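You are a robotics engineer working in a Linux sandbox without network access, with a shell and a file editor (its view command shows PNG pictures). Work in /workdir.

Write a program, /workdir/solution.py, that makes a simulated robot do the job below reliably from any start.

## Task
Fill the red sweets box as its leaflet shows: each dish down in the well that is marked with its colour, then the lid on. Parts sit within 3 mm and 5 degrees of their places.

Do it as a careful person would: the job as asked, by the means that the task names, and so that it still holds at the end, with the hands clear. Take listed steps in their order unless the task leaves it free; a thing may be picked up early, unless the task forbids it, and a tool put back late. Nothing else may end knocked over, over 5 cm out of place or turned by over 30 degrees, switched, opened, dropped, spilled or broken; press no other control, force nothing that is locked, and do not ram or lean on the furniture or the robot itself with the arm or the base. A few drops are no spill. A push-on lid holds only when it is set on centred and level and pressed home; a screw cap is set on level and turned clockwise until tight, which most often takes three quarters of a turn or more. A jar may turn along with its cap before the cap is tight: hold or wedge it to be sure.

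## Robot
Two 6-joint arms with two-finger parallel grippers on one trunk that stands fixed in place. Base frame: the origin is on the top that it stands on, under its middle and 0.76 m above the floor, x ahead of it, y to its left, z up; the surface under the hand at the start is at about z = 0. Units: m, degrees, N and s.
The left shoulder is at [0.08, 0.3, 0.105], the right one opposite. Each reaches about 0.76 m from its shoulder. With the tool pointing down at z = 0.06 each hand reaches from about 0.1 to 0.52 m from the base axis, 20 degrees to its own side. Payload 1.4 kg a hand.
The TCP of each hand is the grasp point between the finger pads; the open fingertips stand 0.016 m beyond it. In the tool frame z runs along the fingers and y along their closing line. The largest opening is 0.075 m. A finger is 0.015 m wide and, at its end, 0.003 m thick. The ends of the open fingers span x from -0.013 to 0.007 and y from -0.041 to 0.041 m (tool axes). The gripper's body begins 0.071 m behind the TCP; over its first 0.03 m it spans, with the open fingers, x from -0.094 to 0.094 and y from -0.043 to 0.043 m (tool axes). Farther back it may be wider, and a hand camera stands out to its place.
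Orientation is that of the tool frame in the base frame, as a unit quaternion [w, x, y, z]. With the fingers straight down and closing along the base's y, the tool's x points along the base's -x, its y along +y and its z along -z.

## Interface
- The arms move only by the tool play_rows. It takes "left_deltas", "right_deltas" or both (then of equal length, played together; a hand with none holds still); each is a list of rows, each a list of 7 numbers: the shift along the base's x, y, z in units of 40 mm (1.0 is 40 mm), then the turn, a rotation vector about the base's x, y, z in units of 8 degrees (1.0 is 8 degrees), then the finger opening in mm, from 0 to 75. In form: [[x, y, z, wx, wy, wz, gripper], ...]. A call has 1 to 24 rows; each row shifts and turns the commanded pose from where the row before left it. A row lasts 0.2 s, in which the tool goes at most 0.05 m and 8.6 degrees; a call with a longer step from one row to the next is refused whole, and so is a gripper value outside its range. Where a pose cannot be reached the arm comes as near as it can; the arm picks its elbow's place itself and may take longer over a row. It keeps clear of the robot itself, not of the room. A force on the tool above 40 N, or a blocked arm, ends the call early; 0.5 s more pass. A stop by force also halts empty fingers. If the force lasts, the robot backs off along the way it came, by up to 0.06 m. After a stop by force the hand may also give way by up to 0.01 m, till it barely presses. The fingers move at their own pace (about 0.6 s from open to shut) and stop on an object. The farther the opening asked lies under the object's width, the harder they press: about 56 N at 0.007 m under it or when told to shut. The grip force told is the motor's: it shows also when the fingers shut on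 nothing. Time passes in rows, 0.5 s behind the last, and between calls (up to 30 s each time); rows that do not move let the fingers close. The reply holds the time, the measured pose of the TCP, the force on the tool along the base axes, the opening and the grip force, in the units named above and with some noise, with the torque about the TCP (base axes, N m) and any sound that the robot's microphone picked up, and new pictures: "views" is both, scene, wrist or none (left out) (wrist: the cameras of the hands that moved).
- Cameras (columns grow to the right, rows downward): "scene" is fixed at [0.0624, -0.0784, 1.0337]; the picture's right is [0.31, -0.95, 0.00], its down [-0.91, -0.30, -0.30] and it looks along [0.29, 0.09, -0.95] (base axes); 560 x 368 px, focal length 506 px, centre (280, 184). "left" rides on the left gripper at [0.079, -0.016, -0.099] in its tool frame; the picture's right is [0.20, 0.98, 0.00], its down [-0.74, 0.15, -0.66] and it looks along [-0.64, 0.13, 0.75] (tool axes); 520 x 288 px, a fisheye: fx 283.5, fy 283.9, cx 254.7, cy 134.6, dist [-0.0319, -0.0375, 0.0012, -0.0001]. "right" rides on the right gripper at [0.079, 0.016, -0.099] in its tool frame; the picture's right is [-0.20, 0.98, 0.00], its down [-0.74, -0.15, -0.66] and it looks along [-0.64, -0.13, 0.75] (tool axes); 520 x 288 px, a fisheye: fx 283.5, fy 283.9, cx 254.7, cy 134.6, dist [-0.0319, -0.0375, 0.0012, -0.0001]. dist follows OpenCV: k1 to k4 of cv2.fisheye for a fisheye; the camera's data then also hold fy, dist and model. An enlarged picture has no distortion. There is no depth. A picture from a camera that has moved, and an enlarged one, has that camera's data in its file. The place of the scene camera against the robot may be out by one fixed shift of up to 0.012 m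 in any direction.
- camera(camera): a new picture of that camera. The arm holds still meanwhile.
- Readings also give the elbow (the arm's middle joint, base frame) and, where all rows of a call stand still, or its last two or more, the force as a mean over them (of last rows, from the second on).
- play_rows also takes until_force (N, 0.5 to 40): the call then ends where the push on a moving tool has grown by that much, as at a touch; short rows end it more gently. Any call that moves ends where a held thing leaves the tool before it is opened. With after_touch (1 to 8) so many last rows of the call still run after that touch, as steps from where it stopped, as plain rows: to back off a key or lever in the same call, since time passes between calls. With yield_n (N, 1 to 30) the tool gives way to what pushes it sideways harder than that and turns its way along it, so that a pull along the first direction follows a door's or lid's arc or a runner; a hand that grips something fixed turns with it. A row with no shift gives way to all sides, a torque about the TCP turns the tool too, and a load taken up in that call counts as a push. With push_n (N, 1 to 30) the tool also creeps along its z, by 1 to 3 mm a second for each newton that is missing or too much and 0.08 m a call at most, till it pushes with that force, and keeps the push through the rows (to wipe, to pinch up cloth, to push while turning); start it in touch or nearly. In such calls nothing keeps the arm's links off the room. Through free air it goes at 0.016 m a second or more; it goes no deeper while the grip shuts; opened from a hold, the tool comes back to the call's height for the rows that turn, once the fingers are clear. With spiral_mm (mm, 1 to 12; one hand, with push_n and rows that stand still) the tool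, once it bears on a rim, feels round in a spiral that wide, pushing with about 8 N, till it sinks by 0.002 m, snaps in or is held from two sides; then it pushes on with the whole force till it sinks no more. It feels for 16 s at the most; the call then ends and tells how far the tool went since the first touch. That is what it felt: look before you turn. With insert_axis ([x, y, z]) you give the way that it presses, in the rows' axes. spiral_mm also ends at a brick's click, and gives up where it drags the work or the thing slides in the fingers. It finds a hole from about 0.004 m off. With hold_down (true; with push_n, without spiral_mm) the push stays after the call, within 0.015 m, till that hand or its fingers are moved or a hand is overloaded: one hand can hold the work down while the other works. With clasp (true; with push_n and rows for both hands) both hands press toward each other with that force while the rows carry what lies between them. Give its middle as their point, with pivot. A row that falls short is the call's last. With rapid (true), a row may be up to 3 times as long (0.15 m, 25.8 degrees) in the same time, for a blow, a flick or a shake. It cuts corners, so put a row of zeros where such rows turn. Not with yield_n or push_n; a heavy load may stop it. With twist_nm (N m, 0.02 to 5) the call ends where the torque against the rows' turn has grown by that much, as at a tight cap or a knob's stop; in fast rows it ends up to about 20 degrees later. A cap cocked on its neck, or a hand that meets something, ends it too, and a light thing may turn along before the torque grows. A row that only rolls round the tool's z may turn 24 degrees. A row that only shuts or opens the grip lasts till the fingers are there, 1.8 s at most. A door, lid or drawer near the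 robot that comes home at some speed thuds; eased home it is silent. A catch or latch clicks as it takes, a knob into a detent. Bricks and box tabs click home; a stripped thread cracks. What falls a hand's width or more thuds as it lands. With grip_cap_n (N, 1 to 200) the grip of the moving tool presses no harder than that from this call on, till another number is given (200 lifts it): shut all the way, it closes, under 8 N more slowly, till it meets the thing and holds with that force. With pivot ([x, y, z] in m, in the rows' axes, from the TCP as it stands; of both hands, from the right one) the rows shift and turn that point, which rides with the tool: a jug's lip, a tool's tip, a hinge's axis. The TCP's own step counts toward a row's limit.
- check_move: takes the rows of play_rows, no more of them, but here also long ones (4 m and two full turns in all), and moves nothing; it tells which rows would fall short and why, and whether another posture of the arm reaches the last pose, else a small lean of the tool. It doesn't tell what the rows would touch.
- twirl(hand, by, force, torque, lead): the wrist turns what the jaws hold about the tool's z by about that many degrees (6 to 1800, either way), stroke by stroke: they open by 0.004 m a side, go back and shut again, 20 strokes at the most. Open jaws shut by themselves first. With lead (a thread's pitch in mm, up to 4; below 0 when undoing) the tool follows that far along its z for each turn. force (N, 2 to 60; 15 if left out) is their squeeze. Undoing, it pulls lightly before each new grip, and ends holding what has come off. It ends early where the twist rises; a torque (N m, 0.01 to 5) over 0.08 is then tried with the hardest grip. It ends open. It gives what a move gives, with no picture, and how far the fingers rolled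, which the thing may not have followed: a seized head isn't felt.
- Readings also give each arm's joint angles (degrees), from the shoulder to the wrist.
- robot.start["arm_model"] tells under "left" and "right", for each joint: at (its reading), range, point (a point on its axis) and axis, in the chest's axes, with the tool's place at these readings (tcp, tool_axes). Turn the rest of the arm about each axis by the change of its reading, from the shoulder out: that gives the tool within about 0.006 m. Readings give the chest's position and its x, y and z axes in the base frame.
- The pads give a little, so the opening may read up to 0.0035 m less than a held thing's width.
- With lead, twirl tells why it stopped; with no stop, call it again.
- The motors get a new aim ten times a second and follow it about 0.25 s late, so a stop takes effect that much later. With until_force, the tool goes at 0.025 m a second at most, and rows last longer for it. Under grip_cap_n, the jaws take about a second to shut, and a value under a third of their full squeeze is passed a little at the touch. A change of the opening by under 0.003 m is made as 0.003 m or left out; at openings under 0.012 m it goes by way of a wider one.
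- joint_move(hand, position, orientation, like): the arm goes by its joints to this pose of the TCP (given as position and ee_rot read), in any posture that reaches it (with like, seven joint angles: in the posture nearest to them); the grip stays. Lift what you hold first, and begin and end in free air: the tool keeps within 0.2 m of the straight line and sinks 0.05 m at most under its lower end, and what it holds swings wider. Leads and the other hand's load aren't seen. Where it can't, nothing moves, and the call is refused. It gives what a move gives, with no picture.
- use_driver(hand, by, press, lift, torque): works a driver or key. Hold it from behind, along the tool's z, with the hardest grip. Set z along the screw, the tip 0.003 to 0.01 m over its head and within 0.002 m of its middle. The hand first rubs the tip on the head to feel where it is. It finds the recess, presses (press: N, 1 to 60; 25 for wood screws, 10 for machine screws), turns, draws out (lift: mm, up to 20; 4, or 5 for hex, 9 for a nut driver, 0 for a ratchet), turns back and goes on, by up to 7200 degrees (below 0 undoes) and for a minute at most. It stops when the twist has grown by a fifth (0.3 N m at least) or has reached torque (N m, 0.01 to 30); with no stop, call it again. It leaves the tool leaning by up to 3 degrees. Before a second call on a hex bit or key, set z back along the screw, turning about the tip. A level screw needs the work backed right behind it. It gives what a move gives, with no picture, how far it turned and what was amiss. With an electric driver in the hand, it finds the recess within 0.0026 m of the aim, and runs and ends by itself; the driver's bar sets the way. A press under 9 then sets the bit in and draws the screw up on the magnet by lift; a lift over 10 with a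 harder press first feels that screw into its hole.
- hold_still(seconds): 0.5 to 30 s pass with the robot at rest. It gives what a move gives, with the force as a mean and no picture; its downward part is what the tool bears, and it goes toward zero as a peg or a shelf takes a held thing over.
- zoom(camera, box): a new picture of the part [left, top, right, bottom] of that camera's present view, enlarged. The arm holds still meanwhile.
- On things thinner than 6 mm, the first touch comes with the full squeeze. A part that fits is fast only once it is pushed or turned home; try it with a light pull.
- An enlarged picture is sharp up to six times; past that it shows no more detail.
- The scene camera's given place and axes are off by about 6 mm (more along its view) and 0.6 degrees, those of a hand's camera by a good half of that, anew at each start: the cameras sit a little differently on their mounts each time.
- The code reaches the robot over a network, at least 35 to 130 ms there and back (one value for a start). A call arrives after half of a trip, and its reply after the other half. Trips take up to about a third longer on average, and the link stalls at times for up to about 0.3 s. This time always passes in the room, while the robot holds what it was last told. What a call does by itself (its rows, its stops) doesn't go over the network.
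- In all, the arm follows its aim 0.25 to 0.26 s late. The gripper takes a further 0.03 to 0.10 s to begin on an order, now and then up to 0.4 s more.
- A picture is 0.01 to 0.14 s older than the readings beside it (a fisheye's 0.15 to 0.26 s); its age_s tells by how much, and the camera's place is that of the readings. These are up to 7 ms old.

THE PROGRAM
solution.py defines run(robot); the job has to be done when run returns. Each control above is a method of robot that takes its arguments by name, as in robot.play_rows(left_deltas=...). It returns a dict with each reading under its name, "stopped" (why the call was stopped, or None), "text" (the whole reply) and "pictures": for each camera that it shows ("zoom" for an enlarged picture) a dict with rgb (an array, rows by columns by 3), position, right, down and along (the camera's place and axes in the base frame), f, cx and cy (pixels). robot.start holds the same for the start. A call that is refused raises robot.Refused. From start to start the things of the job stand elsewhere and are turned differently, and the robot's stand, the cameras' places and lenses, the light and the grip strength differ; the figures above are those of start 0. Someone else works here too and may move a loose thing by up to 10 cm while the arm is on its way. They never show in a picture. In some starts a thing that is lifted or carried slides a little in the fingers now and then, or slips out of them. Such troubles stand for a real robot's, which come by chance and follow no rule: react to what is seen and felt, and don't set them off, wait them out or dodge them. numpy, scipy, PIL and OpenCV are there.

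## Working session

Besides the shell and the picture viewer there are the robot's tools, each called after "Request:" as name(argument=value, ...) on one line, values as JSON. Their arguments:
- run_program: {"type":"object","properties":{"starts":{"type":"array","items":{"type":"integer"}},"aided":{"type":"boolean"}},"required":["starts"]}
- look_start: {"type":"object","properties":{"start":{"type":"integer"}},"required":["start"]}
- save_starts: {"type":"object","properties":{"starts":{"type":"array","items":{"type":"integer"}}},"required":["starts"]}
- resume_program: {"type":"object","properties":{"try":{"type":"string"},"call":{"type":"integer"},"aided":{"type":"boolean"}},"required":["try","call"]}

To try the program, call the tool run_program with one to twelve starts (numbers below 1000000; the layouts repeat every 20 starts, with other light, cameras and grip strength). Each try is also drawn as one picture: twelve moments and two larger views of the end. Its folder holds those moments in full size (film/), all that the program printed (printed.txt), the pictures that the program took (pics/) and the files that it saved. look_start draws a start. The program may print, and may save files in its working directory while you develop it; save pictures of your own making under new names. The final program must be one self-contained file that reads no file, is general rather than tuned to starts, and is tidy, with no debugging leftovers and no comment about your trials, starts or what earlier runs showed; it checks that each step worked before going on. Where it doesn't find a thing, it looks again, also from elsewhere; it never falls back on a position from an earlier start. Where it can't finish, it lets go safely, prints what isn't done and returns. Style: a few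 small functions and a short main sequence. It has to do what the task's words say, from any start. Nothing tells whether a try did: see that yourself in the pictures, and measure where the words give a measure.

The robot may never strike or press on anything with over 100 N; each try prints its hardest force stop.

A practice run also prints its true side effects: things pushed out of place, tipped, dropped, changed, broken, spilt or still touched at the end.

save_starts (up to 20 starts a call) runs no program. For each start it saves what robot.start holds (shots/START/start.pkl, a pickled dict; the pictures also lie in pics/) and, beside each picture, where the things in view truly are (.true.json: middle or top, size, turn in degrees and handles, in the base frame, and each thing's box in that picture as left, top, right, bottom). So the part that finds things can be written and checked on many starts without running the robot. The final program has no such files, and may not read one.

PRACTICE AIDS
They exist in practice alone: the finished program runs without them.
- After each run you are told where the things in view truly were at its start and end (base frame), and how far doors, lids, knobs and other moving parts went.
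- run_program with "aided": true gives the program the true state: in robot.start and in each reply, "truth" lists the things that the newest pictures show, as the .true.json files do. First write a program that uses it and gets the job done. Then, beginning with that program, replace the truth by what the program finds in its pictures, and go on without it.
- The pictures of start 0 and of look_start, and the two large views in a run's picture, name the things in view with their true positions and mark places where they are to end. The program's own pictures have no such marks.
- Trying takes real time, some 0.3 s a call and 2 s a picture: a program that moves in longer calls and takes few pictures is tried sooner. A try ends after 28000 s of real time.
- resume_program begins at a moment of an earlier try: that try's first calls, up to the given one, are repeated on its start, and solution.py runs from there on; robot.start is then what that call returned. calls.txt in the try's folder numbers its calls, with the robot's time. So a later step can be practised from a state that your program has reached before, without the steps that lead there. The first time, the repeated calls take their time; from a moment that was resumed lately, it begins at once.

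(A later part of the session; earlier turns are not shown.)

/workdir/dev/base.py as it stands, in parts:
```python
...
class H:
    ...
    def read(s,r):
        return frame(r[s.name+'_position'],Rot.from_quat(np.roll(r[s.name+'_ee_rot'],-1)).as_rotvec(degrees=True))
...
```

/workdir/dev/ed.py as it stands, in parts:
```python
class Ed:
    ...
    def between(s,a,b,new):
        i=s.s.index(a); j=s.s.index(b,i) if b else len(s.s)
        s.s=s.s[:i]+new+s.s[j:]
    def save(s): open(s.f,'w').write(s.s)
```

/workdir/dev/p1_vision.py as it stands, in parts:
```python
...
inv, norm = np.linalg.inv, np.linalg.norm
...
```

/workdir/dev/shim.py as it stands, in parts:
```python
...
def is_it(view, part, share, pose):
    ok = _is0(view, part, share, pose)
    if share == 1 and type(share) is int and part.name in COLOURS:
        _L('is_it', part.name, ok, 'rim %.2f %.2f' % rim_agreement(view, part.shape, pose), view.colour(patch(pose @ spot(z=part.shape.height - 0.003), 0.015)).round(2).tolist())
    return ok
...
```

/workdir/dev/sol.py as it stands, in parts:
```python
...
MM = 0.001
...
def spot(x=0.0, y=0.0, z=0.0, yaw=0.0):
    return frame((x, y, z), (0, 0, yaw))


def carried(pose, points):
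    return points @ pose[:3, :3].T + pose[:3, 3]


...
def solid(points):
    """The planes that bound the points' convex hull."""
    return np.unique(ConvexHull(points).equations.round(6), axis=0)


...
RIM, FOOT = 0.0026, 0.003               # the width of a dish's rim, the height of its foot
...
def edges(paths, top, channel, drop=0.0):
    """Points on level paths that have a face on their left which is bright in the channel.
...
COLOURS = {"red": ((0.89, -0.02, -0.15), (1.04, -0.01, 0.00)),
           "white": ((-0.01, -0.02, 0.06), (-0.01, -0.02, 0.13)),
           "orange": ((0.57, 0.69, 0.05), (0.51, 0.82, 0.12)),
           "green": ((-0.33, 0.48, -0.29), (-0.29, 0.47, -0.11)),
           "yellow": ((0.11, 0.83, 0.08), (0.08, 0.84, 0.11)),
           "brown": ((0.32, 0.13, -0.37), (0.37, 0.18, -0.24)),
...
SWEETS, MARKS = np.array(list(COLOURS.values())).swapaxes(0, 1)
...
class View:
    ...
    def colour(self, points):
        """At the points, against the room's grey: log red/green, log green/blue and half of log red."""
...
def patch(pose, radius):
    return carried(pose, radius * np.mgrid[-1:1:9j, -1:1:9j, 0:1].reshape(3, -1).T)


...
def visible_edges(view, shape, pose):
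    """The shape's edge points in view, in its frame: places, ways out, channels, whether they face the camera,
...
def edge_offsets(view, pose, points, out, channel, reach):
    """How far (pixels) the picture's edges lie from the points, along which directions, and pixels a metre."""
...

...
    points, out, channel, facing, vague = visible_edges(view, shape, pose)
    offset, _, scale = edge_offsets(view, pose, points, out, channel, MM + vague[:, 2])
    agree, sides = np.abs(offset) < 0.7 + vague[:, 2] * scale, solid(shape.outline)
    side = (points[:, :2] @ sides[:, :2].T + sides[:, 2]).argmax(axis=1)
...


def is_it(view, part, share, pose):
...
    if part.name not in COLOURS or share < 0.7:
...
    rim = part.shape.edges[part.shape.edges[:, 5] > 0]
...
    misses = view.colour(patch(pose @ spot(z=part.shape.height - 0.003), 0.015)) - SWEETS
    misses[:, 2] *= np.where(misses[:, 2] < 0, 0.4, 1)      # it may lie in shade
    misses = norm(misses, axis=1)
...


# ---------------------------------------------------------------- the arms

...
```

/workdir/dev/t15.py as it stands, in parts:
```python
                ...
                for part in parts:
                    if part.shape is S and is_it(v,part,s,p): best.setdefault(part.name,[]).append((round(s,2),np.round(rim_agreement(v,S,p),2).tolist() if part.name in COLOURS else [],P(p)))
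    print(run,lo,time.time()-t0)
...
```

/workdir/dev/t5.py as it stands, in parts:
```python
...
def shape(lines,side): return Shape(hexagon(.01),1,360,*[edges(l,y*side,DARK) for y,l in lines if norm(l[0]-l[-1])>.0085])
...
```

```bash
cd /workdir; cat dev/shim.py dev/build.sh dev/t15.py dev/t17.py dev/ov.py dev/ed.py; ls dev runs* 2>/dev/null; ls
```

```text
# ======================= dev shim =======================
import pickle as _pk, time as _time, sys as _sys, traceback as _tb
np.set_printoptions(precision=1, suppress=True, linewidth=200)
_S = dict(n=0, log=None, truth={}, t=0, rec=[], job=None, depth=0, fits=[])
_NAMES = {'red': 'melon seed dish', 'white': 'coconut dish', 'orange': 'kumquat dish', 'green': 'winter melon dish', 'yellow': 'ginger dish',
          'brown': 'tamarind dish', 'pink': 'lotus seed dish', 'lid': 'sweets box lid', 'box': 'sweets box base'}
def _L(*a):
    print('  ' * _S['depth'] + f"[{_S['n']} {_S['t']:.0f}s]", *a, file=_S['log'], flush=True)
def _P(T):
    if T is None: return 'None'
    l = levelled(T); t = turn_of(inv(l) @ T)
    return f"({T[0,3]*1e3:.1f},{T[1,3]*1e3:.1f},{T[2,3]*1e3:.1f} yaw {turn_of(l)[2]:.1f} tilt {t[0]:.1f},{t[1]:.1f})"
class _Robot:
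    def __init__(s, r): s._r = r; s.start = r.start; s.Refused = r.Refused; _S['rec'].append(('start', {}, r.start))
    def __getattr__(s, name):
        def call(**k):
            r = getattr(s._r, name)(**k); _S['n'] += 1; _S['t'] = r.get('time_s', _S['t'])
            _S['rec'].append((name, k, r))
            for t in (r.get('truth') or []): _S['truth'][t['name']] = t
            if name == 'play_rows':
                h = 'left' if 'left_deltas' in k else 'right'; rows = np.array(k[h + '_deltas'])
                extra = [l for l in r['text'].split('\n') if not any(l.startswith(p) for p in ('left_', 'right_', 'time_s', 'chest', 'left joints', 'right joints', 'truth'))]
                _L(h, len(rows), 'rows d', rows[:, :3].sum(0) * 40, rows[:, 3:6].sum(0) * 8, '->', np.array(r[h + '_position']) * 1e3, 'F', r[h + '_force'], 'gap', r[h + '_opening'],
                   {a: b for a, b in k.items() if a not in (h + '_deltas', 'views')} or '', r['stopped'] or '', *extra)
            return r
        return call
def _wrap(name, show):
    f = globals()[name]
    def g(*a, **k):
        if show(a, None, True) is not None: _L('>', name, show(a, None, True))
        _S['depth'] += 1
        try: r = f(*a, **k)
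        except Setback as e: _L('! SETBACK', name, e); raise
        finally: _S['depth'] -= 1
        if show(a, r, False) is not None: _L('<', name, show(a, r, False))
        return r
    globals()[name] = g
_fit0 = fit
def fit(view, shape, pose, *a, **k):
    r = _fit0(view, shape, pose, *a, **k); _S['fits'].append(r[0]); return r
_sight0 = sight
def sight(view, part, *a, **k):
    _S['fits'] = []; before = part.pose
    ok = _sight0(view, part, *a, **k)
    t = _S['truth'].get(_NAMES[part.name]); job = _S['job']
    rel = ''
    if part is job.box and _S.get('last') is not None and _S['last'][0].picture is view.picture and _S['last'][1].seat is not None:
        p = _S['last'][1]; o = inv(part.pose @ p.seat) @ p.pose
        rel = 'REL ' + _P(o)
    _S['last'] = (view, part)
    _L('sight', part.name, ok, _P(part.pose), 'shares', ' '.join(f'{s:.2f}' for s in _S['fits']), rel, (t['centre'], t['yaw'] + 90, t['tilt']) if t else '')
    _S['rec'].append(('sight', dict(n=_S['n'], name=part.name, ok=ok, before=before, pose=part.pose, shape=tuple(part.shape), vpose=view.pose, screens=list(view.screens)), view.picture))
    return ok
def _way(w):
    if w is None: return 'None'
    return f"{w.hand.name} direct={w.direct} grasp yaw {turn_of(levelled(w.grasp @ inv(DOWN)))[2]:.0f} lean {np.degrees(np.arcsin(w.grasp[2,0])):.0f} goal {_P(w.goal)}"
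_wrap('plan', lambda a, r, pre: None if pre else _way(r))
_wrap('survey', lambda a, r, pre: _S.__setitem__('sv', _S['n']) if pre else None if _S.get('sv') == _S['n'] else ' '.join(f'{p.name}{_P(None if p.lost else p.pose)}' for p in a[0].loose()))
_wrap('study_box', lambda a, r, pre: a[1].name if pre else (r, np.degrees(a[1].skew), round(float(a[1].sag) * 1e3, 1), a[1].camera[:3, 3] * 1e3, a[0].scene_shift * 1e3, [int(turn_of(d.seat)[2].round()) if d.seat is not None else None for d in a[0].dishes]))
_wrap('bring', lambda a, r, pre: a[1].name if pre else (a[1].name, _P(a[1].rest if a[1].rest is None else inv(a[1].seat) @ a[1].rest)))
for _n in ('pick_up', 'lower_into_box', 'set_down', 'steer', 'check_seat'):
    _wrap(_n, lambda a, r, pre: '' if pre else None)
_wrap('find_again', lambda a, r, pre: '' if pre else (_P(a[2].pose), _S['truth'].get(_NAMES[a[2].name])))
_is0 = is_it
def is_it(view, part, share, pose):
    ok = _is0(view, part, share, pose)
    if share == 1 and type(share) is int and part.name in COLOURS:
        _L('is_it', part.name, ok, 'weakest %.2f' % weakest_side(view, part.shape, pose), view.colour(patch(pose @ spot(z=part.shape.height - 0.003), 0.015)).round(2).tolist())
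    return ok
_look0 = Hand.look
def _look(self):
    v = _look0(self); _S['rec'].append(('sight', dict(n=_S['n'], name='look', ok=False, before=None, pose=None, shape=None, vpose=v.pose, screens=list(v.screens)), v.picture)); return v
Hand.look = _look
_init0 = Job.__init__
def _init(self, robot): _init0(self, robot); _S['job'] = self
Job.__init__ = _init
_run0 = run
def run(robot):
    _S['log'] = open('log.txt', 'w'); t0 = _time.process_time()
    try: _run0(_Robot(robot))
    except Exception: _L(_tb.format_exc()); print(_tb.format_exc()[-600:])
    finally:
        _L('cpu', _time.process_time() - t0); print('calls', _S['n'], 'cpu', int(_time.process_time() - t0))
        _pk.dump(_S['rec'], open('rec.pkl', 'wb'))
#!/bin/bash
cd /workdir
if [ "$1" = final ]; then cp dev/sol.py solution.py; else cat dev/sol.py dev/shim.py > solution.py; fi
python3 -c "import solution" && echo built $1
from ev import *
# replay of the surveys on recorded zooms
import time
for run,lo,hi in (('010_start4',85,94),('010_start4',0,14),('010_start1',0,14),('010_start5',0,14)):
    rec=[r for r in load(run) if r[0]!='sight']; truth={}
    parts=[Part(n,shape_of(n)) for n in COLOURS]+[Part('lid',LID),Part('box',BOX)]; best={}; t0=time.time()
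    for name,a,r in rec[lo:hi]:
        for t in r.get('truth') or []: truth[t['name']]=t
        if name!='zoom': continue
        v=View(r['pictures']['zoom'])
        g=np.mgrid[0:.7:.01,-.6:.6:.01,0:1].reshape(3,-1).T; g=g[norm(v.pixels(g)-np.array(v.rgb.shape[1::-1])/2,axis=1).argmin()]
        for S in (OUTER_DISH,MIDDLE_DISH,LID,BOX):
            for s,p in sightings(v,S,spot(*g),.14,180,8 if S is OUTER_DISH else 3,.01,5):
                for part in parts:
                    if part.shape is S and is_it(v,part,s,p): best.setdefault(part.name,[]).append((round(s,2),round(weakest_side(v,S,p),2),P(p)))
    print(run,lo,time.time()-t0)
    for n in parts:
        t=truth.get(NAMES[n.name]); b=sorted(best.get(n.name,[]),reverse=True); print('  ',n.name,t and (t['centre'],t['yaw']+90),len(b),*[f'{x[0]} {x[1]} {x[2]}' for x in b[:1]+b[1:][-1:]])
from ev import *
np.set_printoptions(precision=2)
def inner(v,S,p):
    points, out, channel, facing, vague = visible_edges(v,S,p)
    offset, _, scale = edge_offsets(v, p, points, out, channel, MM + vague[:, 2])
    agree=np.abs(offset) < 0.7 + vague[:, 2] * scale
    m=np.sum(points*out,1)<0
    rim=S.edges[S.edges[:,5]>0]; o=np.c_[rim[:,3:5],0*rim[:,0]]
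    a=carried(p,rim[:,:3]-o*RIM/2); b=carried(p,rim[:,:3]+o*.004); ok=v.shows(a)&v.shows(b)
    A,B=(sampled(v.channels,v.pixels(x[ok])[None])[0,:,0] for x in (a,b))
    return [agree[m].mean(),np.percentile((A+10)/(B+10),25),np.median((A+10)/(B+10)),*v.colour(a)]
rows={}
for run in ('010_start4','010_start1','010_start5'):
    truth={}
    for name,a,r in load(run):
        if name!='sight':
            for t in r.get('truth') or []: truth[t['name']]=t
        if name=='zoom':
            v=View(r['pictures']['zoom'])
            for n in COLOURS:
                t=truth[NAMES[n]]; g=tpose(t,n)
                if v.within(v.pixels(g[:3,3]),70):
                    s,p=sightings(v,shape_of(n),g,.03,5,2,.01,5)[0]
                    if s>.85: rows.setdefault('zoom '+('white' if n=='white' else 'col'),[]).append(inner(v,shape_of(n),p))
            for i,w in enumerate(WELLS):
                g=tpose(truth[NAMES['box']],'box')@w@spot(z=-FLOOR); S=MIDDLE_DISH if i==6 else OUTER_DISH
                if i==6: g=g@spot(z=-.02)
                if v.within(v.pixels(g[:3,3]),70) and not any(norm(np.array(t['centre'][:2])-g[:2,3])<.02 for k,t in truth.items() if 'dish' in k):
                    for s,p in sightings(v,S,g,.03,5,3,.01,5):
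                        if s>.7 and weakest_side(v,S,p)>.58: rows.setdefault('zoom well',[]).append(inner(v,S,p))
        if name=='sight' and a['ok'] and a['name'] in COLOURS:
            v=mkview(a,r); S=shape_of(a['name']); tp=tpose(truth[NAMES[a['name']]],a['name'])
            if abs(tp[2,3]-a['pose'][2,3])<.009 and tp[2,3]<.015 and weakest_side(v,S,a['pose'])>.58: rows.setdefault('wrist '+('white' if a['name']=='white' else 'col'),[]).append(inner(v,S,a['pose']))
for k,x in rows.items(): x=np.array(x); print(k,len(x),'min',x.min(0),'med',np.median(x,0),'max',x.max(0))
import sys,pickle,glob
sys.path.insert(0,'/workdir/dev')
from sol import *
import sol
np.set_printoptions(precision=1,suppress=True,linewidth=200)
def P(T):
    l = levelled(T); t = turn_of(inv(l) @ T)
    return f"({T[0,3]*1e3:.1f},{T[1,3]*1e3:.1f},{T[2,3]*1e3:.1f} yaw {turn_of(l)[2]:.1f} tilt {t[0]:.1f},{t[1]:.1f})"
def load(run):
    return pickle.load(open(glob.glob(f'/workdir/runs/{run}')[-1]+'/rec.pkl','rb'))
def mkview(k,pic):
    v=View(pic); v.pose=k['vpose']; v.screens=k['screens']; return v
def canvas(v,k): return cv2.resize(v.picture['rgb'][:,:,::-1],None,fx=k,fy=k,interpolation=cv2.INTER_CUBIC)
def dots(im,uv,k,col,r=1):
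    for p in (uv+.5)*k-.5: cv2.circle(im,tuple(np.round(p*16).astype(int).tolist()),int(r*16),col,-1,cv2.LINE_AA,4)
def show(im,v,shape,pose,k,r=1.2):
    pts,out,ch,fac,vg=visible_edges(v,shape,pose)
    if len(pts)==0: return im
    off,ac,sc=edge_offsets(v,pose,pts,out,ch,MM+vg[:,2])
    good=np.abs(off-np.clip(np.nanmedian(off),-1,1))<1.3*(np.maximum(.3*MM*sc,.6)+vg[:,2]*sc*.6)
    uv=v.pixels(carried(pose,pts))
    dots(im,uv[good],k,(255,255,0),r); dots(im,uv[~good&~fac],k,(255,0,255),r); dots(im,uv[~good&fac],k,(255,0,0),r)
    return im
def sheet(ims,cols,path='/workdir/tmp/a.png'):
    h=max(i.shape[0] for i in ims); w=max(i.shape[1] for i in ims)
    ims=[cv2.copyMakeBorder(i,0,h-i.shape[0],0,w-i.shape[1],0) for i in ims]
    while len(ims)%cols: ims.append(ims[0]*0)
    cv2.imwrite(path,np.vstack([np.hstack(ims[i:i+cols]) for i in range(0,len(ims),cols)]))
if __name__=='__main__':
    rec=load(sys.argv[1]); k=float(sys.argv[2]); ims=[]
    for n in map(int,sys.argv[3:]):
        im=None
        for name,a,pic in rec:
            if name=='sight' and a['n']==n:
                v=mkview(a,pic)
                if im is None: im=canvas(v,k)
                if a['shape']: show(im,v,Shape(*a['shape']),a['pose'],k,1.2 if k>1.4 else .8)
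        if im is None:
            r=[r for name,a,r in rec if name!='sight'][n]; im=canvas(View(list(r['pictures'].values())[0]),k)
        cv2.putText(im,str(n),(5,20),0,.7,(0,255,255),2); ims.append(im)
    sheet(ims,max(1,int(1600/(520*k))))
class Ed:
    def __init__(s,f='/workdir/dev/sol.py'): s.f=f; s.s=open(f).read()
    def rep(s,a,b):
        assert s.s.count(a)==1,(s.s.count(a),a)
        s.s=s.s.replace(a,b)
    def between(s,a,b,new):
        i=s.s.index(a); j=s.s.index(b,i) if b else len(s.s)
        s.s=s.s[:i]+new+s.s[j:]
    def save(s): open(s.f,'w').write(s.s)
dev:
ba.py
ba2.py
ba_raw.pkl
ba_zoom.pkl
base.py
build.sh
calib.pkl
dbg.py
ed.py
ev.py
feats.pkl
geo1.pkl
geo1.py
kin.py
ov.py
p1_vision.py
shim.py
sol.py
sol_v1.py
t1.py
t10.py
t11.py
t12.py
t13.py
t14.py
t15.py
t16.py
t17.py
t2.py
t3.py
t4.py
t5.py
t6.py
t7.py
t8.py
t9.py
tplan.py
vis0.py

runs:
002_start1
003_start6
004_start6
005_start0
005_start14
005_start3
005_start8
006_start1
007_start4
008_start1
008_start5
009_start1
010_start1
010_start4
010_start5
dev
pics
runs
shots
solution.py
start0
tmp
```

```bash
cd /workdir/dev; cat ev.py; cat > /tmp/e1.py <<'EOF'
import sys; sys.path.insert(0,'/workdir/dev')
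from ed import *
e=Ed()
e.between('def weakest_side(','# ---------------------------------------------------------------- the arms','''def rim_agreement(view, shape, pose):
    """The share of a dish's rim that agrees with the picture: on its weakest side, and along its inner edge."""
    points, out, channel, facing, vague = visible_edges(view, shape, pose)
    offset, _, scale = edge_offsets(view, pose, points, out, channel, MM + vague[:, 2])
    agree, sides = np.abs(offset) < 0.7 + vague[:, 2] * scale, solid(shape.outline)
    side = (points[:, :2] @ sides[:, :2].T + sides[:, 2]).argmax(axis=1)
    counted, inner = (agree | ~facing) & (points[:, 2] > FOOT), np.sum(points * out, axis=1) < 0
    shares = [np.sum(agree & these) / max(np.sum(these), 4) for these in (*(counted & (side == i) for i in range(len(sides))), inner)]
    return min(shares[:-1]), shares[-1]


def is_it(view, part, share, pose):
    """Whether a fit shows this very part. A dish needs its whole white rim and sweets of its colour."""
    if part.name not in COLOURS or share < 0.7:
        return share > 0.85
    rim = part.shape.edges[part.shape.edges[:, 5] > 0]
    tint = norm(view.colour(carried(pose, rim[:, :3] - np.c_[rim[:, 3:5], 0 * rim[:, 0]] * RIM / 2))[:2])
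    misses = view.colour(patch(pose @ spot(z=part.shape.height - 0.003), 0.015)) - SWEETS
    misses[:, 2] *= np.where(misses[:, 2] < 0, 0.4, 1)      # it may lie in shade
    misses = norm(misses, axis=1)
    weakest, inner = rim_agreement(view, part.shape, pose)
    return (tint < (0.2 if part.name == "white" else 0.4) and misses.min() < 0.5
            and list(COLOURS)[misses.argmin()] == part.name and weakest > 0.58 and inner > 0.75)


''')
e.save()
s=open('/workdir/dev/shim.py').read()
s=s.replace("'weakest %.2f' % weakest_side(view, part.shape, pose)","'rim %.2f %.2f' % rim_agreement(view, part.shape, pose)")
open('/workdir/dev/shim.py','w').write(s)
s=open('/workdir/dev/t15.py').read()
s=s.replace("round(weakest_side(v,S,p),2)","np.round(rim_agreement(v,S,p),2).tolist() if part.name in COLOURS else []")
open('/workdir/dev/t15.py','w').write(s)
EOF
python3 /tmp/e1.py; python3 t15.py
```

```text
from ov import *
NAMES = {'red': 'melon seed dish', 'white': 'coconut dish', 'orange': 'kumquat dish', 'green': 'winter melon dish', 'yellow': 'ginger dish','brown': 'tamarind dish', 'pink': 'lotus seed dish', 'lid': 'sweets box lid', 'box': 'sweets box base'}
def shape_of(n): return sol.LID if n=='lid' else sol.MIDDLE_DISH if n=='pink' else sol.OUTER_DISH
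def tpose(t,n):
    h={'lid':.0405,'pink':.023,'box':.011}.get(n,.015)
    return spot(*t['centre'][:2],t['centre'][2]-h,t['yaw']+90)
def dataset(runs):
    D=[]
    for run in runs:
        rec=load(run); truth={}; last=None
        for name,a,r in rec:
            if name!='sight':
                for t in r.get('truth') or []: truth[t['name']]=t
                if name=='play_rows': gaps={h:r[h+'_opening'] for h in ('left','right')}
                continue
            if a['name']=='box' and last and last[0]['n']==a['n'] and last[0]['name']!='box' and a['ok']:
                p=last[0]['name']; T={n:tpose(truth[f],n) for n,f in NAMES.items() if f in truth}
                if p not in T or 'box' not in T: continue
                inside={n:inv(T['box'])@T[n] for n in T if n not in ('box',p,'lid') and norm((T[n]-T['box'])[:2,3])<.08 and T[n][2,3]<.015}
                D.append(dict(run=run,n=a['n'],part=p,pic=r,vpose=a['vpose'],fingers=last[0]['screens'][:2],dish=last[0]['pose'],box=a['pose'],T=T,inside=inside,tilt=truth[NAMES[p]]['tilt'],held=min(gaps.values())<.06))
            last=(a,r)
    return D
class J: pass
def composite(inside):
    j=J(); j.box=Part('box',sol.BOX); j.dishes=[Part(n,shape_of(n)) for n in inside]
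    for d in j.dishes: Job.settle(j,d,levelled(inside[d.name],FLOOR))
    return j.box.shape
def evaluate(D,bd=(.005,.005,.002,1,1,3),dd=(.005,.005,.005,3,3,3),verbose=False,nominal=False):
    R=[]
    for d in D:
        v=View(d['pic']); v.pose=d['vpose']; v.screens=list(d['fingers']); S=shape_of(d['part'])
        ins=d['inside']
        if nominal: ins={n:min(WELLS,key=lambda w:norm(w[:2,3]-p[:2,3])) for n,p in ins.items()}
        B=composite(ins)
        v.screens+=[(pl,d['box']) for pl in B.screens]
        s1,p1=sol.fit(v,S,d['dish'],dd)
        v.screens=list(d['fingers'])+[(pl,p1) for pl in S.screens]
        s2,p2=sol.fit(v,B,levelled(d['box']),bd)
        rel=inv(p2)@p1; tr=inv(d['T']['box'])@d['T'][d['part']]; old=inv(d['box'])@d['dish']
        e=lambda rel:[*(rel[:3,3]-tr[:3,3])*1e3,(turn_of(levelled(inv(tr)@rel))[2]+30)%60-30,tilt_of(rel)-d['tilt']]
        R.append([*e(rel),s1,s2,p2[2,3]*1e3,tilt_of(p2),*e(old)]); d['p1'],d['p2'],d['B']=p1,p2,B
        if verbose: print(d['run'],d['n'],d['part'],d['held'],f"z{tr[2,3]*1e3:.0f}",np.array(R[-1][:5]),f'{s1:.2f} {s2:.2f}',np.array(R[-1][7:9]),'old',np.array(R[-1][9:]))
    R=np.array(R); rms=np.sqrt((R**2).mean(0))
    print(f'rms xy {np.hypot(rms[0],rms[1]):.2f} max {np.hypot(R[:,0],R[:,1]).max():.2f} z {rms[2]:.2f} max {np.abs(R[:,2]).max():.1f} yaw {rms[3]:.2f} | old xy {np.hypot(rms[9],rms[10]):.2f} z {rms[11]:.2f} | shares min {R[:,5].min():.2f} {R[:,6].min():.2f} mean {R[:,5].mean():.2f} {R[:,6].mean():.2f}')
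    return R
010_start4 85 13.58341121673584
   red ([0.387, 0.055, 0.027], 60.0) 2 1.0 [1.0, 1.0] (407.0,43.9,12.5 yaw 60.0 tilt -2.4,-1.9) 1.0 [1.0, 1.0] (405.0,43.3,15.8 yaw 60.1 tilt -1.6,-1.0)
   white ([0.424, 0.113, 0.023], 5.0) 1 0.95 [0.86, 0.87] (442.9,101.8,8.0 yaw 5.0 tilt -5.5,3.2)
   orange ([0.289, 0.201, 0.015], -17.0) 2 1.0 [1.0, 1.0] (305.3,189.1,4.9 yaw -16.9 tilt 0.8,-1.6) 1.0 [1.0, 1.0] (305.1,189.4,5.1 yaw -16.9 tilt 1.0,-1.3)
   green ([0.17, 0.305, 0.015], -3.0) 2 0.99 [0.96, 1.0] (184.8,292.3,4.2 yaw -3.1 tilt 0.6,-1.2) 0.98 [0.89, 1.0] (185.2,292.8,3.3 yaw -3.1 tilt 0.7,-1.7)
   yellow ([0.445, 0.365, 0.015], 5.0) 1 1.0 [1.0, 1.0] (460.8,353.1,5.6 yaw 5.5 tilt 0.2,-1.4)
   brown ([0.33, 0.353, 0.015], -1.0) 2 1.0 [1.0, 1.0] (346.7,342.0,2.1 yaw -1.1 tilt 0.4,-1.5) 1.0 [1.0, 1.0] (346.4,341.8,2.6 yaw -1.1 tilt 0.2,-1.3)
   pink ([0.47, -0.165, 0.023], 10.0) 2 1.0 [1.0, 1.0] (488.9,-178.3,8.0 yaw 10.3 tilt -0.7,-1.5) 1.0 [1.0, 1.0] (488.6,-178.5,8.3 yaw 10.5 tilt -0.9,-1.4)
   lid ([0.254, -0.254, 0.041], 0.0) 2 1.0 [] (273.2,-270.0,2.0 yaw 0.5 tilt -0.5,-0.2) 1.0 [] (273.2,-270.0,1.9 yaw 0.5 tilt -0.4,-0.2)
   box ([0.355, 0.0, 0.011], 0.0) 2 0.98 [] (369.5,-13.4,12.9 yaw 0.2 tilt -0.3,-0.4) 0.96 [] (369.2,-13.4,13.5 yaw 0.2 tilt -0.1,-0.4)
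010_start4 0 13.554831504821777
   red ([0.455, 0.198, 0.015], -5.0) 1 1.0 [1.0, 1.0] (473.1,187.5,3.9 yaw -4.3 tilt 0.6,-1.6)
   white ([0.169, 0.092, 0.015], 58.0) 1 1.0 [1.0, 1.0] (183.9,79.5,7.6 yaw 58.5 tilt 1.1,-1.6)
   orange ([0.289, 0.201, 0.015], -17.0) 2 1.0 [1.0, 1.0] (305.2,189.4,4.8 yaw -16.9 tilt 1.0,-1.4) 1.0 [1.0, 1.0] (305.1,189.0,5.3 yaw -16.9 tilt 0.8,-1.5)
   green ([0.17, 0.305, 0.015], -3.0) 2 1.0 [0.96, 1.0] (184.7,292.2,4.3 yaw -3.1 tilt 0.6,-1.1) 0.98 [0.89, 1.0] (185.0,292.6,3.7 yaw -3.1 tilt 0.6,-1.7)
   yellow ([0.445, 0.365, 0.015], 5.0) 1 1.0 [1.0, 1.0] (460.8,353.1,5.6 yaw 5.5 tilt 0.3,-1.3)
   brown ([0.33, 0.353, 0.015], -1.0) 2 1.0 [1.0, 1.0] (346.8,342.1,1.9 yaw -1.1 tilt 0.4,-1.5) 1.0 [1.0, 1.0] (346.6,342.0,2.3 yaw -1.1 tilt 0.3,-1.3)
   pink ([0.47, -0.165, 0.023], 10.0) 2 1.0 [1.0, 1.0] (488.9,-178.4,8.1 yaw 10.2 tilt -0.8,-1.5) 1.0 [1.0, 1.0] (488.6,-178.4,8.4 yaw 10.4 tilt -0.9,-1.4)
   lid ([0.254, -0.254, 0.041], 0.0) 2 1.0 [] (273.3,-270.1,1.6 yaw 0.5 tilt -0.5,-0.2) 1.0 [] (273.2,-270.0,1.9 yaw 0.5 tilt -0.5,-0.3)
   box ([0.355, 0.0, 0.011], 0.0) 2 1.0 [] (369.4,-13.4,13.0 yaw 0.2 tilt -0.3,-0.4) 1.0 [] (369.3,-13.5,13.2 yaw 0.2 tilt -0.3,-0.4)
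010_start1 0 12.569103717803955
   red ([0.417, 0.199, 0.015], 22.0) 1 1.0 [1.0, 1.0] (405.8,183.8,-7.7 yaw 22.1 tilt 0.1,0.3)
   white ([0.166, 0.056, 0.015], 15.0) 2 1.0 [1.0, 1.0] (154.9,40.5,1.1 yaw 13.8 tilt -3.5,-0.3) 1.0 [1.0, 1.0] (154.9,40.4,1.2 yaw 13.8 tilt -3.4,-0.3)
   orange ([0.182, 0.201, 0.015], 45.0) 2 1.0 [1.0, 1.0] (170.7,187.3,-3.4 yaw 44.8 tilt 0.4,-0.2) 1.0 [1.0, 1.0] (170.6,187.2,-3.2 yaw 44.8 tilt 0.4,-0.1)
   green ([0.265, 0.325, 0.015], 0.0) 1 1.0 [1.0, 1.0] (254.1,310.5,-3.8 yaw -0.1 tilt 0.5,0.1)
   yellow ([0.466, 0.342, 0.015], -15.0) 1 1.0 [1.0, 1.0] (454.1,325.6,-5.8 yaw -15.0 tilt 0.0,0.2)
   brown ([0.345, 0.34, 0.015], -1.0) 2 1.0 [1.0, 1.0] (335.2,325.3,-7.2 yaw -1.3 tilt 0.3,0.3) 1.0 [1.0, 1.0] (335.1,325.2,-6.9 yaw -1.3 tilt 0.2,0.5)
   pink ([0.47, -0.165, 0.023], 10.0) 1 1.0 [1.0, 1.0] (457.3,-180.2,-4.5 yaw 9.9 tilt -0.5,0.1)
   lid ([0.283, -0.276, 0.041], -11.0) 1 1.0 [] (274.6,-293.8,-13.5 yaw -10.7 tilt -0.4,0.9)
   box ([0.355, 0.0, 0.011], 0.0) 2 1.0 [] (342.4,-15.0,-4.0 yaw -0.2 tilt -0.4,0.9) 1.0 [] (342.3,-14.9,-4.0 yaw -0.2 tilt -0.4,1.0)
010_start5 0 12.779895067214966
   red ([0.466, 0.195, 0.015], -10.0) 1 0.99 [1.0, 1.0] (463.6,185.4,-12.3 yaw -10.0 tilt 0.3,-0.5)
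   white ([0.139, 0.106, 0.015], 20.0) 1 1.0 [1.0, 1.0] (137.9,94.8,-10.5 yaw 20.3 tilt -1.1,-1.5)
   orange ([0.348, 0.202, 0.015], 11.0) 3 1.0 [1.0, 1.0] (346.0,191.1,-12.5 yaw 10.3 tilt -1.4,-1.8) 1.0 [1.0, 1.0] (344.8,191.6,-11.4 yaw 10.8 tilt 0.1,-0.5)
   green ([0.203, 0.342, 0.015], 94.0) 1 1.0 [1.0, 1.0] (200.8,331.0,-12.3 yaw 93.8 tilt -0.8,-0.3)
   yellow ([0.46, 0.34, 0.015], -12.0) 1 1.0 [1.0, 1.0] (456.3,328.1,-10.2 yaw -12.1 tilt 0.2,-0.7)
   brown ([0.349, 0.334, 0.015], 16.0) 2 1.0 [1.0, 1.0] (346.2,323.0,-13.1 yaw 15.9 tilt -0.1,-0.6) 1.0 [1.0, 1.0] (345.9,322.7,-12.3 yaw 15.9 tilt -0.1,-0.7)
   pink ([0.47, -0.165, 0.023], 10.0) 2 1.0 [1.0, 1.0] (467.9,-174.3,-9.4 yaw 10.1 tilt -0.5,-0.8) 1.0 [1.0, 1.0] (467.7,-174.3,-9.0 yaw 10.1 tilt -0.5,-0.8)
   lid ([0.293, -0.311, 0.041], -16.0) 1 1.0 [] (296.2,-324.7,-22.7 yaw -15.9 tilt -0.0,0.1)
   box ([0.355, 0.0, 0.011], 0.0) 2 1.0 [] (352.8,-10.0,-11.3 yaw 0.1 tilt -0.3,-0.0) 1.0 [] (352.3,-10.0,-10.3 yaw 0.1 tilt -0.1,0.3)
```

```bash
cd /workdir; dev/build.sh
```

```text
built
```

Request:
run_program(starts=[1,4,2,3,6,8], aided=true)

```text
start 1: the program ran to its end; ended at 318 s after 267 calls; force stops 0; side effects: none; picture: runs/011_start1/film.png
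truly, at the start (base frame, m): sweets box base middle [0.355, 0.0, 0.011], turned -90.0 degrees; coconut dish middle [0.166, 0.056, 0.015], turned -75.0 degrees; melon seed dish middle [0.417, 0.199, 0.015], turned -68.0 degrees; winter melon dish middle [0.265, 0.325, 0.015], turned -90.0 degrees; kumquat dish middle [0.182, 0.201, 0.015], turned -45.0 degrees; tamarind dish middle [0.345, 0.34, 0.015], turned -91.0 degrees; ginger dish middle [0.466, 0.342, 0.015], turned -105.0 degrees; lotus seed dish middle [0.47, -0.165, 0.023], turned -80.0 degrees; sweets box lid middle [0.283, -0.276, 0.041], turned -101.0 degrees; sweets box leaflet middle [0.619, 0.02, 0.133], turned -90.0 degrees
truly, at the end (base frame, m): sweets box base middle [0.355, 0.0, 0.011], turned -90.0 degrees; coconut dish middle [0.419, 0.0, 0.027], turned -90.0 degrees; melon seed dish middle [0.388, 0.055, 0.027], turned -30.0 degrees; winter melon dish middle [0.324, 0.056, 0.027], turned 30.0 degrees; kumquat dish middle [0.29, 0.0, 0.027], turned 90.0 degrees; tamarind dish middle [0.322, -0.055, 0.027], turned 150.0 degrees; ginger dish middle [0.387, -0.056, 0.027], turned -150.0 degrees; lotus seed dish middle [0.355, 0.0, 0.035], turned -90.0 degrees; sweets box lid middle [0.354, -0.001, 0.053], turned -90.0 degrees
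The box is filled and closed.
calls 267 cpu 27

start 4: the program ran to its end; ended at 353 s after 441 calls; force stops 0; side effects: none; picture: runs/011_start4/film.png
truly, at the start (base frame, m): sweets box base middle [0.355, 0.0, 0.011], turned -90.0 degrees; coconut dish middle [0.169, 0.092, 0.015], turned -32.0 degrees; melon seed dish middle [0.455, 0.198, 0.015], turned -95.0 degrees; winter melon dish middle [0.17, 0.305, 0.015], turned -93.0 degrees; kumquat dish middle [0.289, 0.201, 0.015], turned -107.0 degrees; tamarind dish middle [0.33, 0.353, 0.015], turned -91.0 degrees; ginger dish middle [0.445, 0.365, 0.015], turned -85.0 degrees; lotus seed dish middle [0.47, -0.165, 0.023], turned -80.0 degrees; sweets box lid middle [0.319, -0.277, 0.041], turned -88.0 degrees; sweets box leaflet middle [0.615, 0.065, 0.133], turned -90.0 degrees
truly, at the end (base frame, m): sweets box base middle [0.355, 0.0, 0.011], turned -90.0 degrees; coconut dish middle [0.419, 0.0, 0.027], turned -90.0 degrees; melon seed dish middle [0.387, 0.056, 0.027], turned -30.0 degrees; winter melon dish middle [0.323, 0.056, 0.027], turned 30.0 degrees; kumquat dish middle [0.29, 0.001, 0.027], turned 90.0 degrees; tamarind dish middle [0.33, 0.353, 0.015], turned -91.0 degrees; ginger dish middle [0.213, 0.089, 0.015], turned -117.0 degrees; lotus seed dish middle [0.47, -0.165, 0.023], turned -80.0 degrees; sweets box lid middle [0.319, -0.277, 0.041], turned -88.0 degrees
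green: it is not where it was
green: it is not where it was
yellow: it slipped out of the fingers
Not in place: yellow, brown, pink, lid.
calls 441 cpu 33

start 2: the program ran to its end; ended at 329 s after 303 calls; force stops 0; side effects: none; picture: runs/011_start2/film.png
truly, at the start (base frame, m): sweets box base middle [0.355, 0.0, 0.011], turned -90.0 degrees; coconut dish middle [0.261, 0.204, 0.015], turned -83.0 degrees; melon seed dish middle [0.412, 0.202, 0.015], turned -90.0 degrees; winter melon dish middle [0.155, 0.228, 0.015], turned -84.0 degrees; kumquat dish middle [0.157, 0.043, 0.015], turned 85.0 degrees; tamarind dish middle [0.254, 0.351, 0.015], turned -118.0 degrees; ginger dish middle [0.478, 0.336, 0.015], turned -72.0 degrees; lotus seed dish middle [0.47, -0.165, 0.023], turned -80.0 degrees; sweets box lid middle [0.311, -0.308, 0.041], turned -93.0 degrees; sweets box leaflet middle [0.639, 0.113, 0.133], turned -91.0 degrees; dining chair middle [0.55, 0.403, -0.342], turned 0.0 degrees
truly, at the end (base frame, m): sweets box base middle [0.355, 0.0, 0.011], turned -90.0 degrees; coconut dish middle [0.419, 0.0, 0.027], turned -90.0 degrees; melon seed dish middle [0.387, 0.055, 0.027], turned -29.0 degrees; winter melon dish middle [0.323, 0.055, 0.027], turned 31.0 degrees; kumquat dish middle [0.291, 0.0, 0.027], turned 90.0 degrees; tamarind dish middle [0.323, -0.056, 0.027], turned 150.0 degrees; ginger dish middle [0.387, -0.056, 0.027], turned -150.0 degrees; lotus seed dish middle [0.355, 0.0, 0.035], turned -90.0 degrees; sweets box lid middle [0.355, -0.001, 0.053], turned -30.0 degrees
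green: the fingers missed it
The box is filled and closed.
calls 303 cpu 39

start 3: the program ran to its end; ended at 275 s after 237 calls; force stops 0; side effects: none; picture: runs/011_start3/film.png
truly, at the start (base frame, m): sweets box base middle [0.307, 0.005, 0.011], turned -4.0 degrees; coconut dish middle [0.205, 0.2, 0.015], turned -92.0 degrees; melon seed dish middle [0.448, 0.199, 0.015], turned -84.0 degrees; winter melon dish middle [0.193, 0.319, 0.015], turned 157.0 degrees; kumquat dish middle [0.339, 0.2, 0.015], turned -85.0 degrees; tamarind dish middle [0.332, 0.33, 0.015], turned -67.0 degrees; ginger dish middle [0.433, 0.351, 0.015], turned -77.0 degrees; lotus seed dish middle [0.492, -0.165, 0.023], turned -84.0 degrees; sweets box lid middle [0.301, -0.318, 0.041], turned -95.0 degrees; sweets box leaflet middle [0.614, 0.115, 0.133], turned -89.0 degrees
truly, at the end (base frame, m): sweets box base middle [0.307, 0.005, 0.011], turned -4.0 degrees; coconut dish middle [0.311, 0.069, 0.027], turned -4.0 degrees; melon seed dish middle [0.254, 0.041, 0.027], turned 57.0 degrees; winter melon dish middle [0.193, 0.319, 0.015], turned 157.0 degrees; kumquat dish middle [0.304, -0.059, 0.027], turned 176.0 degrees; tamarind dish middle [0.332, 0.33, 0.015], turned -67.0 degrees; ginger dish middle [0.433, 0.351, 0.015], turned -77.0 degrees; lotus seed dish middle [0.492, -0.165, 0.023], turned -84.0 degrees; sweets box lid middle [0.301, -0.318, 0.041], turned -95.0 degrees
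red: it is not where it was
green: it is not where it was
green: it is not where it was
green: it is not where it was
green: it is not where it was
green: it is not where it was
green: it is not where it was
green: it is not where it was
green: it is not where it was
Not in place: green, yellow, brown, pink, lid.
calls 237 cpu 60

start 6: the program ran to its end; ended at 353 s after 290 calls; force stops 0; side effects: none; picture: runs/011_start6/film.png
truly, at the start (base frame, m): sweets box base middle [0.355, 0.0, 0.011], turned -90.0 degrees; coconut dish middle [0.162, 0.013, 0.015], turned -178.0 degrees; melon seed dish middle [0.449, 0.202, 0.015], turned -81.0 degrees; winter melon dish middle [0.196, 0.268, 0.015], turned 123.0 degrees; kumquat dish middle [0.358, 0.195, 0.015], turned -82.0 degrees; tamarind dish middle [0.323, 0.324, 0.015], turned -85.0 degrees; ginger dish middle [0.495, 0.343, 0.015], turned -82.0 degrees; lotus seed dish middle [0.47, -0.165, 0.023], turned -80.0 degrees; sweets box lid middle [0.314, -0.296, 0.041], turned -85.0 degrees; sweets box leaflet middle [0.631, 0.025, 0.133], turned -88.0 degrees
truly, at the end (base frame, m): sweets box base middle [0.355, 0.0, 0.011], turned -90.0 degrees; coconut dish middle [0.419, 0.0, 0.027], turned -90.0 degrees; melon seed dish middle [0.387, 0.056, 0.027], turned -30.0 degrees; winter melon dish middle [0.323, 0.056, 0.027], turned 30.0 degrees; kumquat dish middle [0.291, 0.0, 0.027], turned 90.0 degrees; tamarind dish middle [0.322, -0.055, 0.027], turned 150.0 degrees; ginger dish middle [0.387, -0.056, 0.027], turned -150.0 degrees; lotus seed dish middle [0.355, 0.0, 0.035], turned -90.0 degrees; sweets box lid middle [0.356, -0.001, 0.053], turned -30.0 degrees
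pink: it does not go down
The box is filled and closed.
calls 290 cpu 31

start 8: the program ran to its end; ended at 485 s after 389 calls; force stops 0; side effects: none; picture: runs/011_start8/film.png
truly, at the start (base frame, m): sweets box base middle [0.355, 0.0, 0.011], turned -90.0 degrees; coconut dish middle [0.163, -0.003, 0.015], turned -50.0 degrees; melon seed dish middle [0.445, 0.2, 0.015], turned -94.0 degrees; winter melon dish middle [0.195, 0.379, 0.015], turned 96.0 degrees; kumquat dish middle [0.261, 0.206, 0.015], turned -102.0 degrees; tamarind dish middle [0.302, 0.346, 0.015], turned -87.0 degrees; ginger dish middle [0.459, 0.338, 0.015], turned -98.0 degrees; lotus seed dish middle [0.466, -0.165, 0.023], turned -84.0 degrees; sweets box lid middle [0.274, -0.271, 0.041], turned -98.0 degrees; sweets box leaflet middle [0.624, 0.04, 0.133], turned -93.0 degrees
truly, at the end (base frame, m): sweets box base middle [0.355, 0.0, 0.011], turned -90.0 degrees; coconut dish middle [0.419, 0.0, 0.027], turned -90.0 degrees; melon seed dish middle [0.387, 0.055, 0.027], turned -30.0 degrees; winter melon dish middle [0.322, 0.056, 0.027], turned 30.0 degrees; kumquat dish middle [0.291, -0.001, 0.027], turned 90.0 degrees; tamarind dish middle [0.322, -0.055, 0.027], turned 150.0 degrees; ginger dish middle [0.387, -0.055, 0.027], turned -150.0 degrees; lotus seed dish middle [0.355, 0.0, 0.035], turned -30.0 degrees; sweets box lid middle [0.354, -0.001, 0.053], turned -90.0 degrees
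pink: the hand does not get to its place
The box is filled and closed.
calls 389 cpu 67
```

```bash
cd /workdir; grep -n -E "bring|SETBACK|is_it|find_again|survey|plan" runs/011_start4/log.txt | cut -c1-220 | sed -n 1,80p
```

```text
1:[2 0s] > bring red
4:  [13 10s] < survey box(369.3,-13.5,0.0 yaw 0.2 tilt 0.0,0.0) red(473.0,187.4,0.0 yaw -4.4 tilt 0.0,0.0) white(183.9,79.5,0.0 yaw 58.5 tilt 0.0,0.0) orange(305.1,189.3,0.0 yaw -16.9 tilt 0.0,0.0) green(184.9,292.3,0.0 
14:  [21 38s] < plan left direct=True grasp yaw -90 lean -10 goal (32.2,55.7,12.0 yaw 60.0 tilt 0.0,0.0)
17:  [23 43s] is_it red True rim 0.93 1.00 [0.8700000047683716, 0.029999999329447746, -0.18000000715255737]
57:[48 64s] < bring ('red', '(0.1,0.3,0.0 yaw -0.1 tilt 0.0,0.0)')
58:[48 64s] > bring white
59:  [49 64s] < plan right direct=True grasp yaw 90 lean -20 goal (64.3,0.0,12.0 yaw 0.0 tilt 0.0,0.0)
67:  [55 78s] < plan right direct=True grasp yaw 90 lean -20 goal (64.3,0.0,12.0 yaw 0.0 tilt 0.0,0.0)
70:  [57 83s] is_it white True rim 1.00 1.00 [0.009999999776482582, -0.0, 0.05000000074505806]
71:  [58 83s] < plan right direct=True grasp yaw 90 lean -20 goal (64.3,0.0,12.0 yaw 0.0 tilt 0.0,0.0)
114:[85 106s] < bring ('white', '(-0.3,0.3,0.0 yaw -0.2 tilt 0.0,0.0)')
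115:[85 106s] > bring orange
116:  [86 106s] < plan left direct=True grasp yaw 90 lean -10 goal (-64.3,0.0,12.0 yaw 180.0 tilt 0.0,0.0)
121:  [90 118s] is_it orange True rim 1.00 1.00 [0.6200000047683716, 0.75, -0.14000000059604645]
165:[118 143s] < bring ('orange', '(-0.3,-0.5,0.0 yaw 0.0 tilt 0.0,0.0)')
166:[118 143s] > bring green
167:  [126 143s] < plan left direct=True grasp yaw 90 lean 30 goal (-32.1,55.7,12.0 yaw 120.0 tilt 0.0,0.0)
171:  [129 151s] is_it green True rim 1.00 1.00 [-0.30000001192092896, 0.5600000023841858, -0.28999999165534973]
175:      [130 151s] ! SETBACK steer it is not where it was
176:    [130 151s] ! SETBACK pick_up it is not where it was
177:  [130 151s] ! SETBACK bring it is not where it was
178:[130 151s] > bring green
179:  [158 151s] < plan left direct=False grasp yaw 75 lean 20 goal (245.0,250.0,0.0 yaw 0.0 tilt 0.0,0.0)
182:  [160 154s] > find_again 
183:    [160 154s] ! SETBACK find_again it is not where it was
184:  [160 154s] ! SETBACK bring it is not where it was
185:[160 154s] > bring green
189:  [172 158s] < survey box(357.2,5.5,1.4 yaw -0.3 tilt -0.6,-0.5) green(146.0,217.6,0.0 yaw -14.7 tilt 0.0,0.0) yellow(447.7,373.1,0.0 yaw 5.5 tilt 0.0,0.0) brown(333.5,362.0,0.0 yaw -1.1 tilt 0.0,0.0) pink(475.4,-158
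190:  [187 158s] < plan left direct=True grasp yaw -75 lean 10 goal (-32.1,55.7,12.0 yaw 120.0 tilt 0.0,0.0)
195:  [205 170s] < plan left direct=True grasp yaw -75 lean -0 goal (-32.1,55.7,12.0 yaw 120.0 tilt 0.0,0.0)
199:  [224 174s] < plan left direct=True grasp yaw -75 lean -0 goal (-32.1,55.7,12.0 yaw 120.0 tilt 0.0,0.0)
203:  [242 178s] < plan left direct=True grasp yaw -75 lean -10 goal (-32.1,55.7,12.0 yaw 120.0 tilt 0.0,0.0)
207:  [261 182s] < plan left direct=True grasp yaw -75 lean 10 goal (-32.1,55.7,12.0 yaw 120.0 tilt 0.0,0.0)
210:  [263 188s] is_it green True rim 1.00 1.00 [-0.3100000023841858, 0.5799999833106995, -0.3700000047683716]
259:[294 212s] < bring ('green', '(-0.1,-0.2,0.0 yaw -0.3 tilt 0.0,0.0)')
260:[294 212s] > bring yellow
261:  [297 212s] < plan left direct=False grasp yaw -90 lean 10 goal (210.0,100.0,0.0 yaw -30.0 tilt 0.0,0.0)
264:  [299 218s] is_it yellow True rim 0.96 1.00 [0.12999999523162842, 0.8700000047683716, -0.019999999552965164]
280:[311 236s] < bring ('yellow', 'None')
281:[311 236s] > bring yellow
282:  [315 236s] < plan left direct=False grasp yaw -90 lean 10 goal (210.0,100.0,0.0 yaw -30.0 tilt 0.0,0.0)
285:  [317 238s] is_it yellow True rim 1.00 1.00 [0.14000000059604645, 0.8500000238418579, -0.03999999910593033]
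301:[329 252s] < bring ('yellow', 'None')
302:[329 252s] > bring yellow
303:  [333 252s] < plan left direct=False grasp yaw -90 lean 10 goal (210.0,100.0,0.0 yaw -30.0 tilt 0.0,0.0)
306:  [335 254s] is_it yellow True rim 1.00 1.00 [0.14000000059604645, 0.8500000238418579, -0.05000000074505806]
322:[347 268s] < bring ('yellow', 'None')
323:[347 268s] > bring yellow
324:  [351 268s] < plan left direct=False grasp yaw -90 lean 10 goal (210.0,100.0,0.0 yaw -30.0 tilt 0.0,0.0)
327:  [353 269s] is_it yellow True rim 1.00 1.00 [0.14000000059604645, 0.8299999833106995, -0.009999999776482582]
343:[365 283s] < bring ('yellow', 'None')
344:[365 283s] > bring yellow
345:  [369 283s] < plan left direct=False grasp yaw -90 lean 10 goal (210.0,100.0,0.0 yaw -30.0 tilt 0.0,0.0)
348:  [371 285s] is_it yellow True rim 1.00 1.00 [0.14000000059604645, 0.8700000047683716, -0.05000000074505806]
366:[385 300s] < bring ('yellow', 'None')
367:[385 300s] > bring yellow
368:  [389 300s] < plan left direct=False grasp yaw -90 lean 10 goal (210.0,100.0,0.0 yaw -30.0 tilt 0.0,0.0)
371:  [391 301s] is_it yellow True rim 1.00 1.00 [0.15000000596046448, 0.8500000238418579, -0.05999999865889549]
387:[403 315s] < bring ('yellow', 'None')
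388:[403 315s] > bring yellow
389:  [407 315s] < plan left direct=False grasp yaw -90 lean 10 goal (210.0,100.0,0.0 yaw -30.0 tilt 0.0,0.0)
392:  [409 317s] is_it yellow True rim 1.00 1.00 [0.12999999523162842, 0.8199999928474426, -0.0]
410:[423 332s] < bring ('yellow', 'None')
411:[423 332s] > bring yellow
412:  [427 332s] < plan left direct=False grasp yaw -90 lean 10 goal (210.0,100.0,0.0 yaw -30.0 tilt 0.0,0.0)
415:  [429 334s] is_it yellow True rim 1.00 1.00 [0.15000000596046448, 0.8500000238418579, -0.029999999329447746]
424:    [435 341s] ! SETBACK pick_up it slipped out of the fingers
425:  [435 341s] ! SETBACK bring it slipped out of the fingers
429:[438 344s] > find_again 
431:[440 347s] < find_again ('(217.4,97.2,-0.4 yaw -27.0 tilt -0.2,-1.1)', {'name': 'ginger dish', 'centre': [0.213, 0.089, 0.015], 'size': [0.101, 0.056, 0.03], 'yaw': -117.0, 'tilt': 0, 'foot_top_z': [0.0, 0.03]})
```

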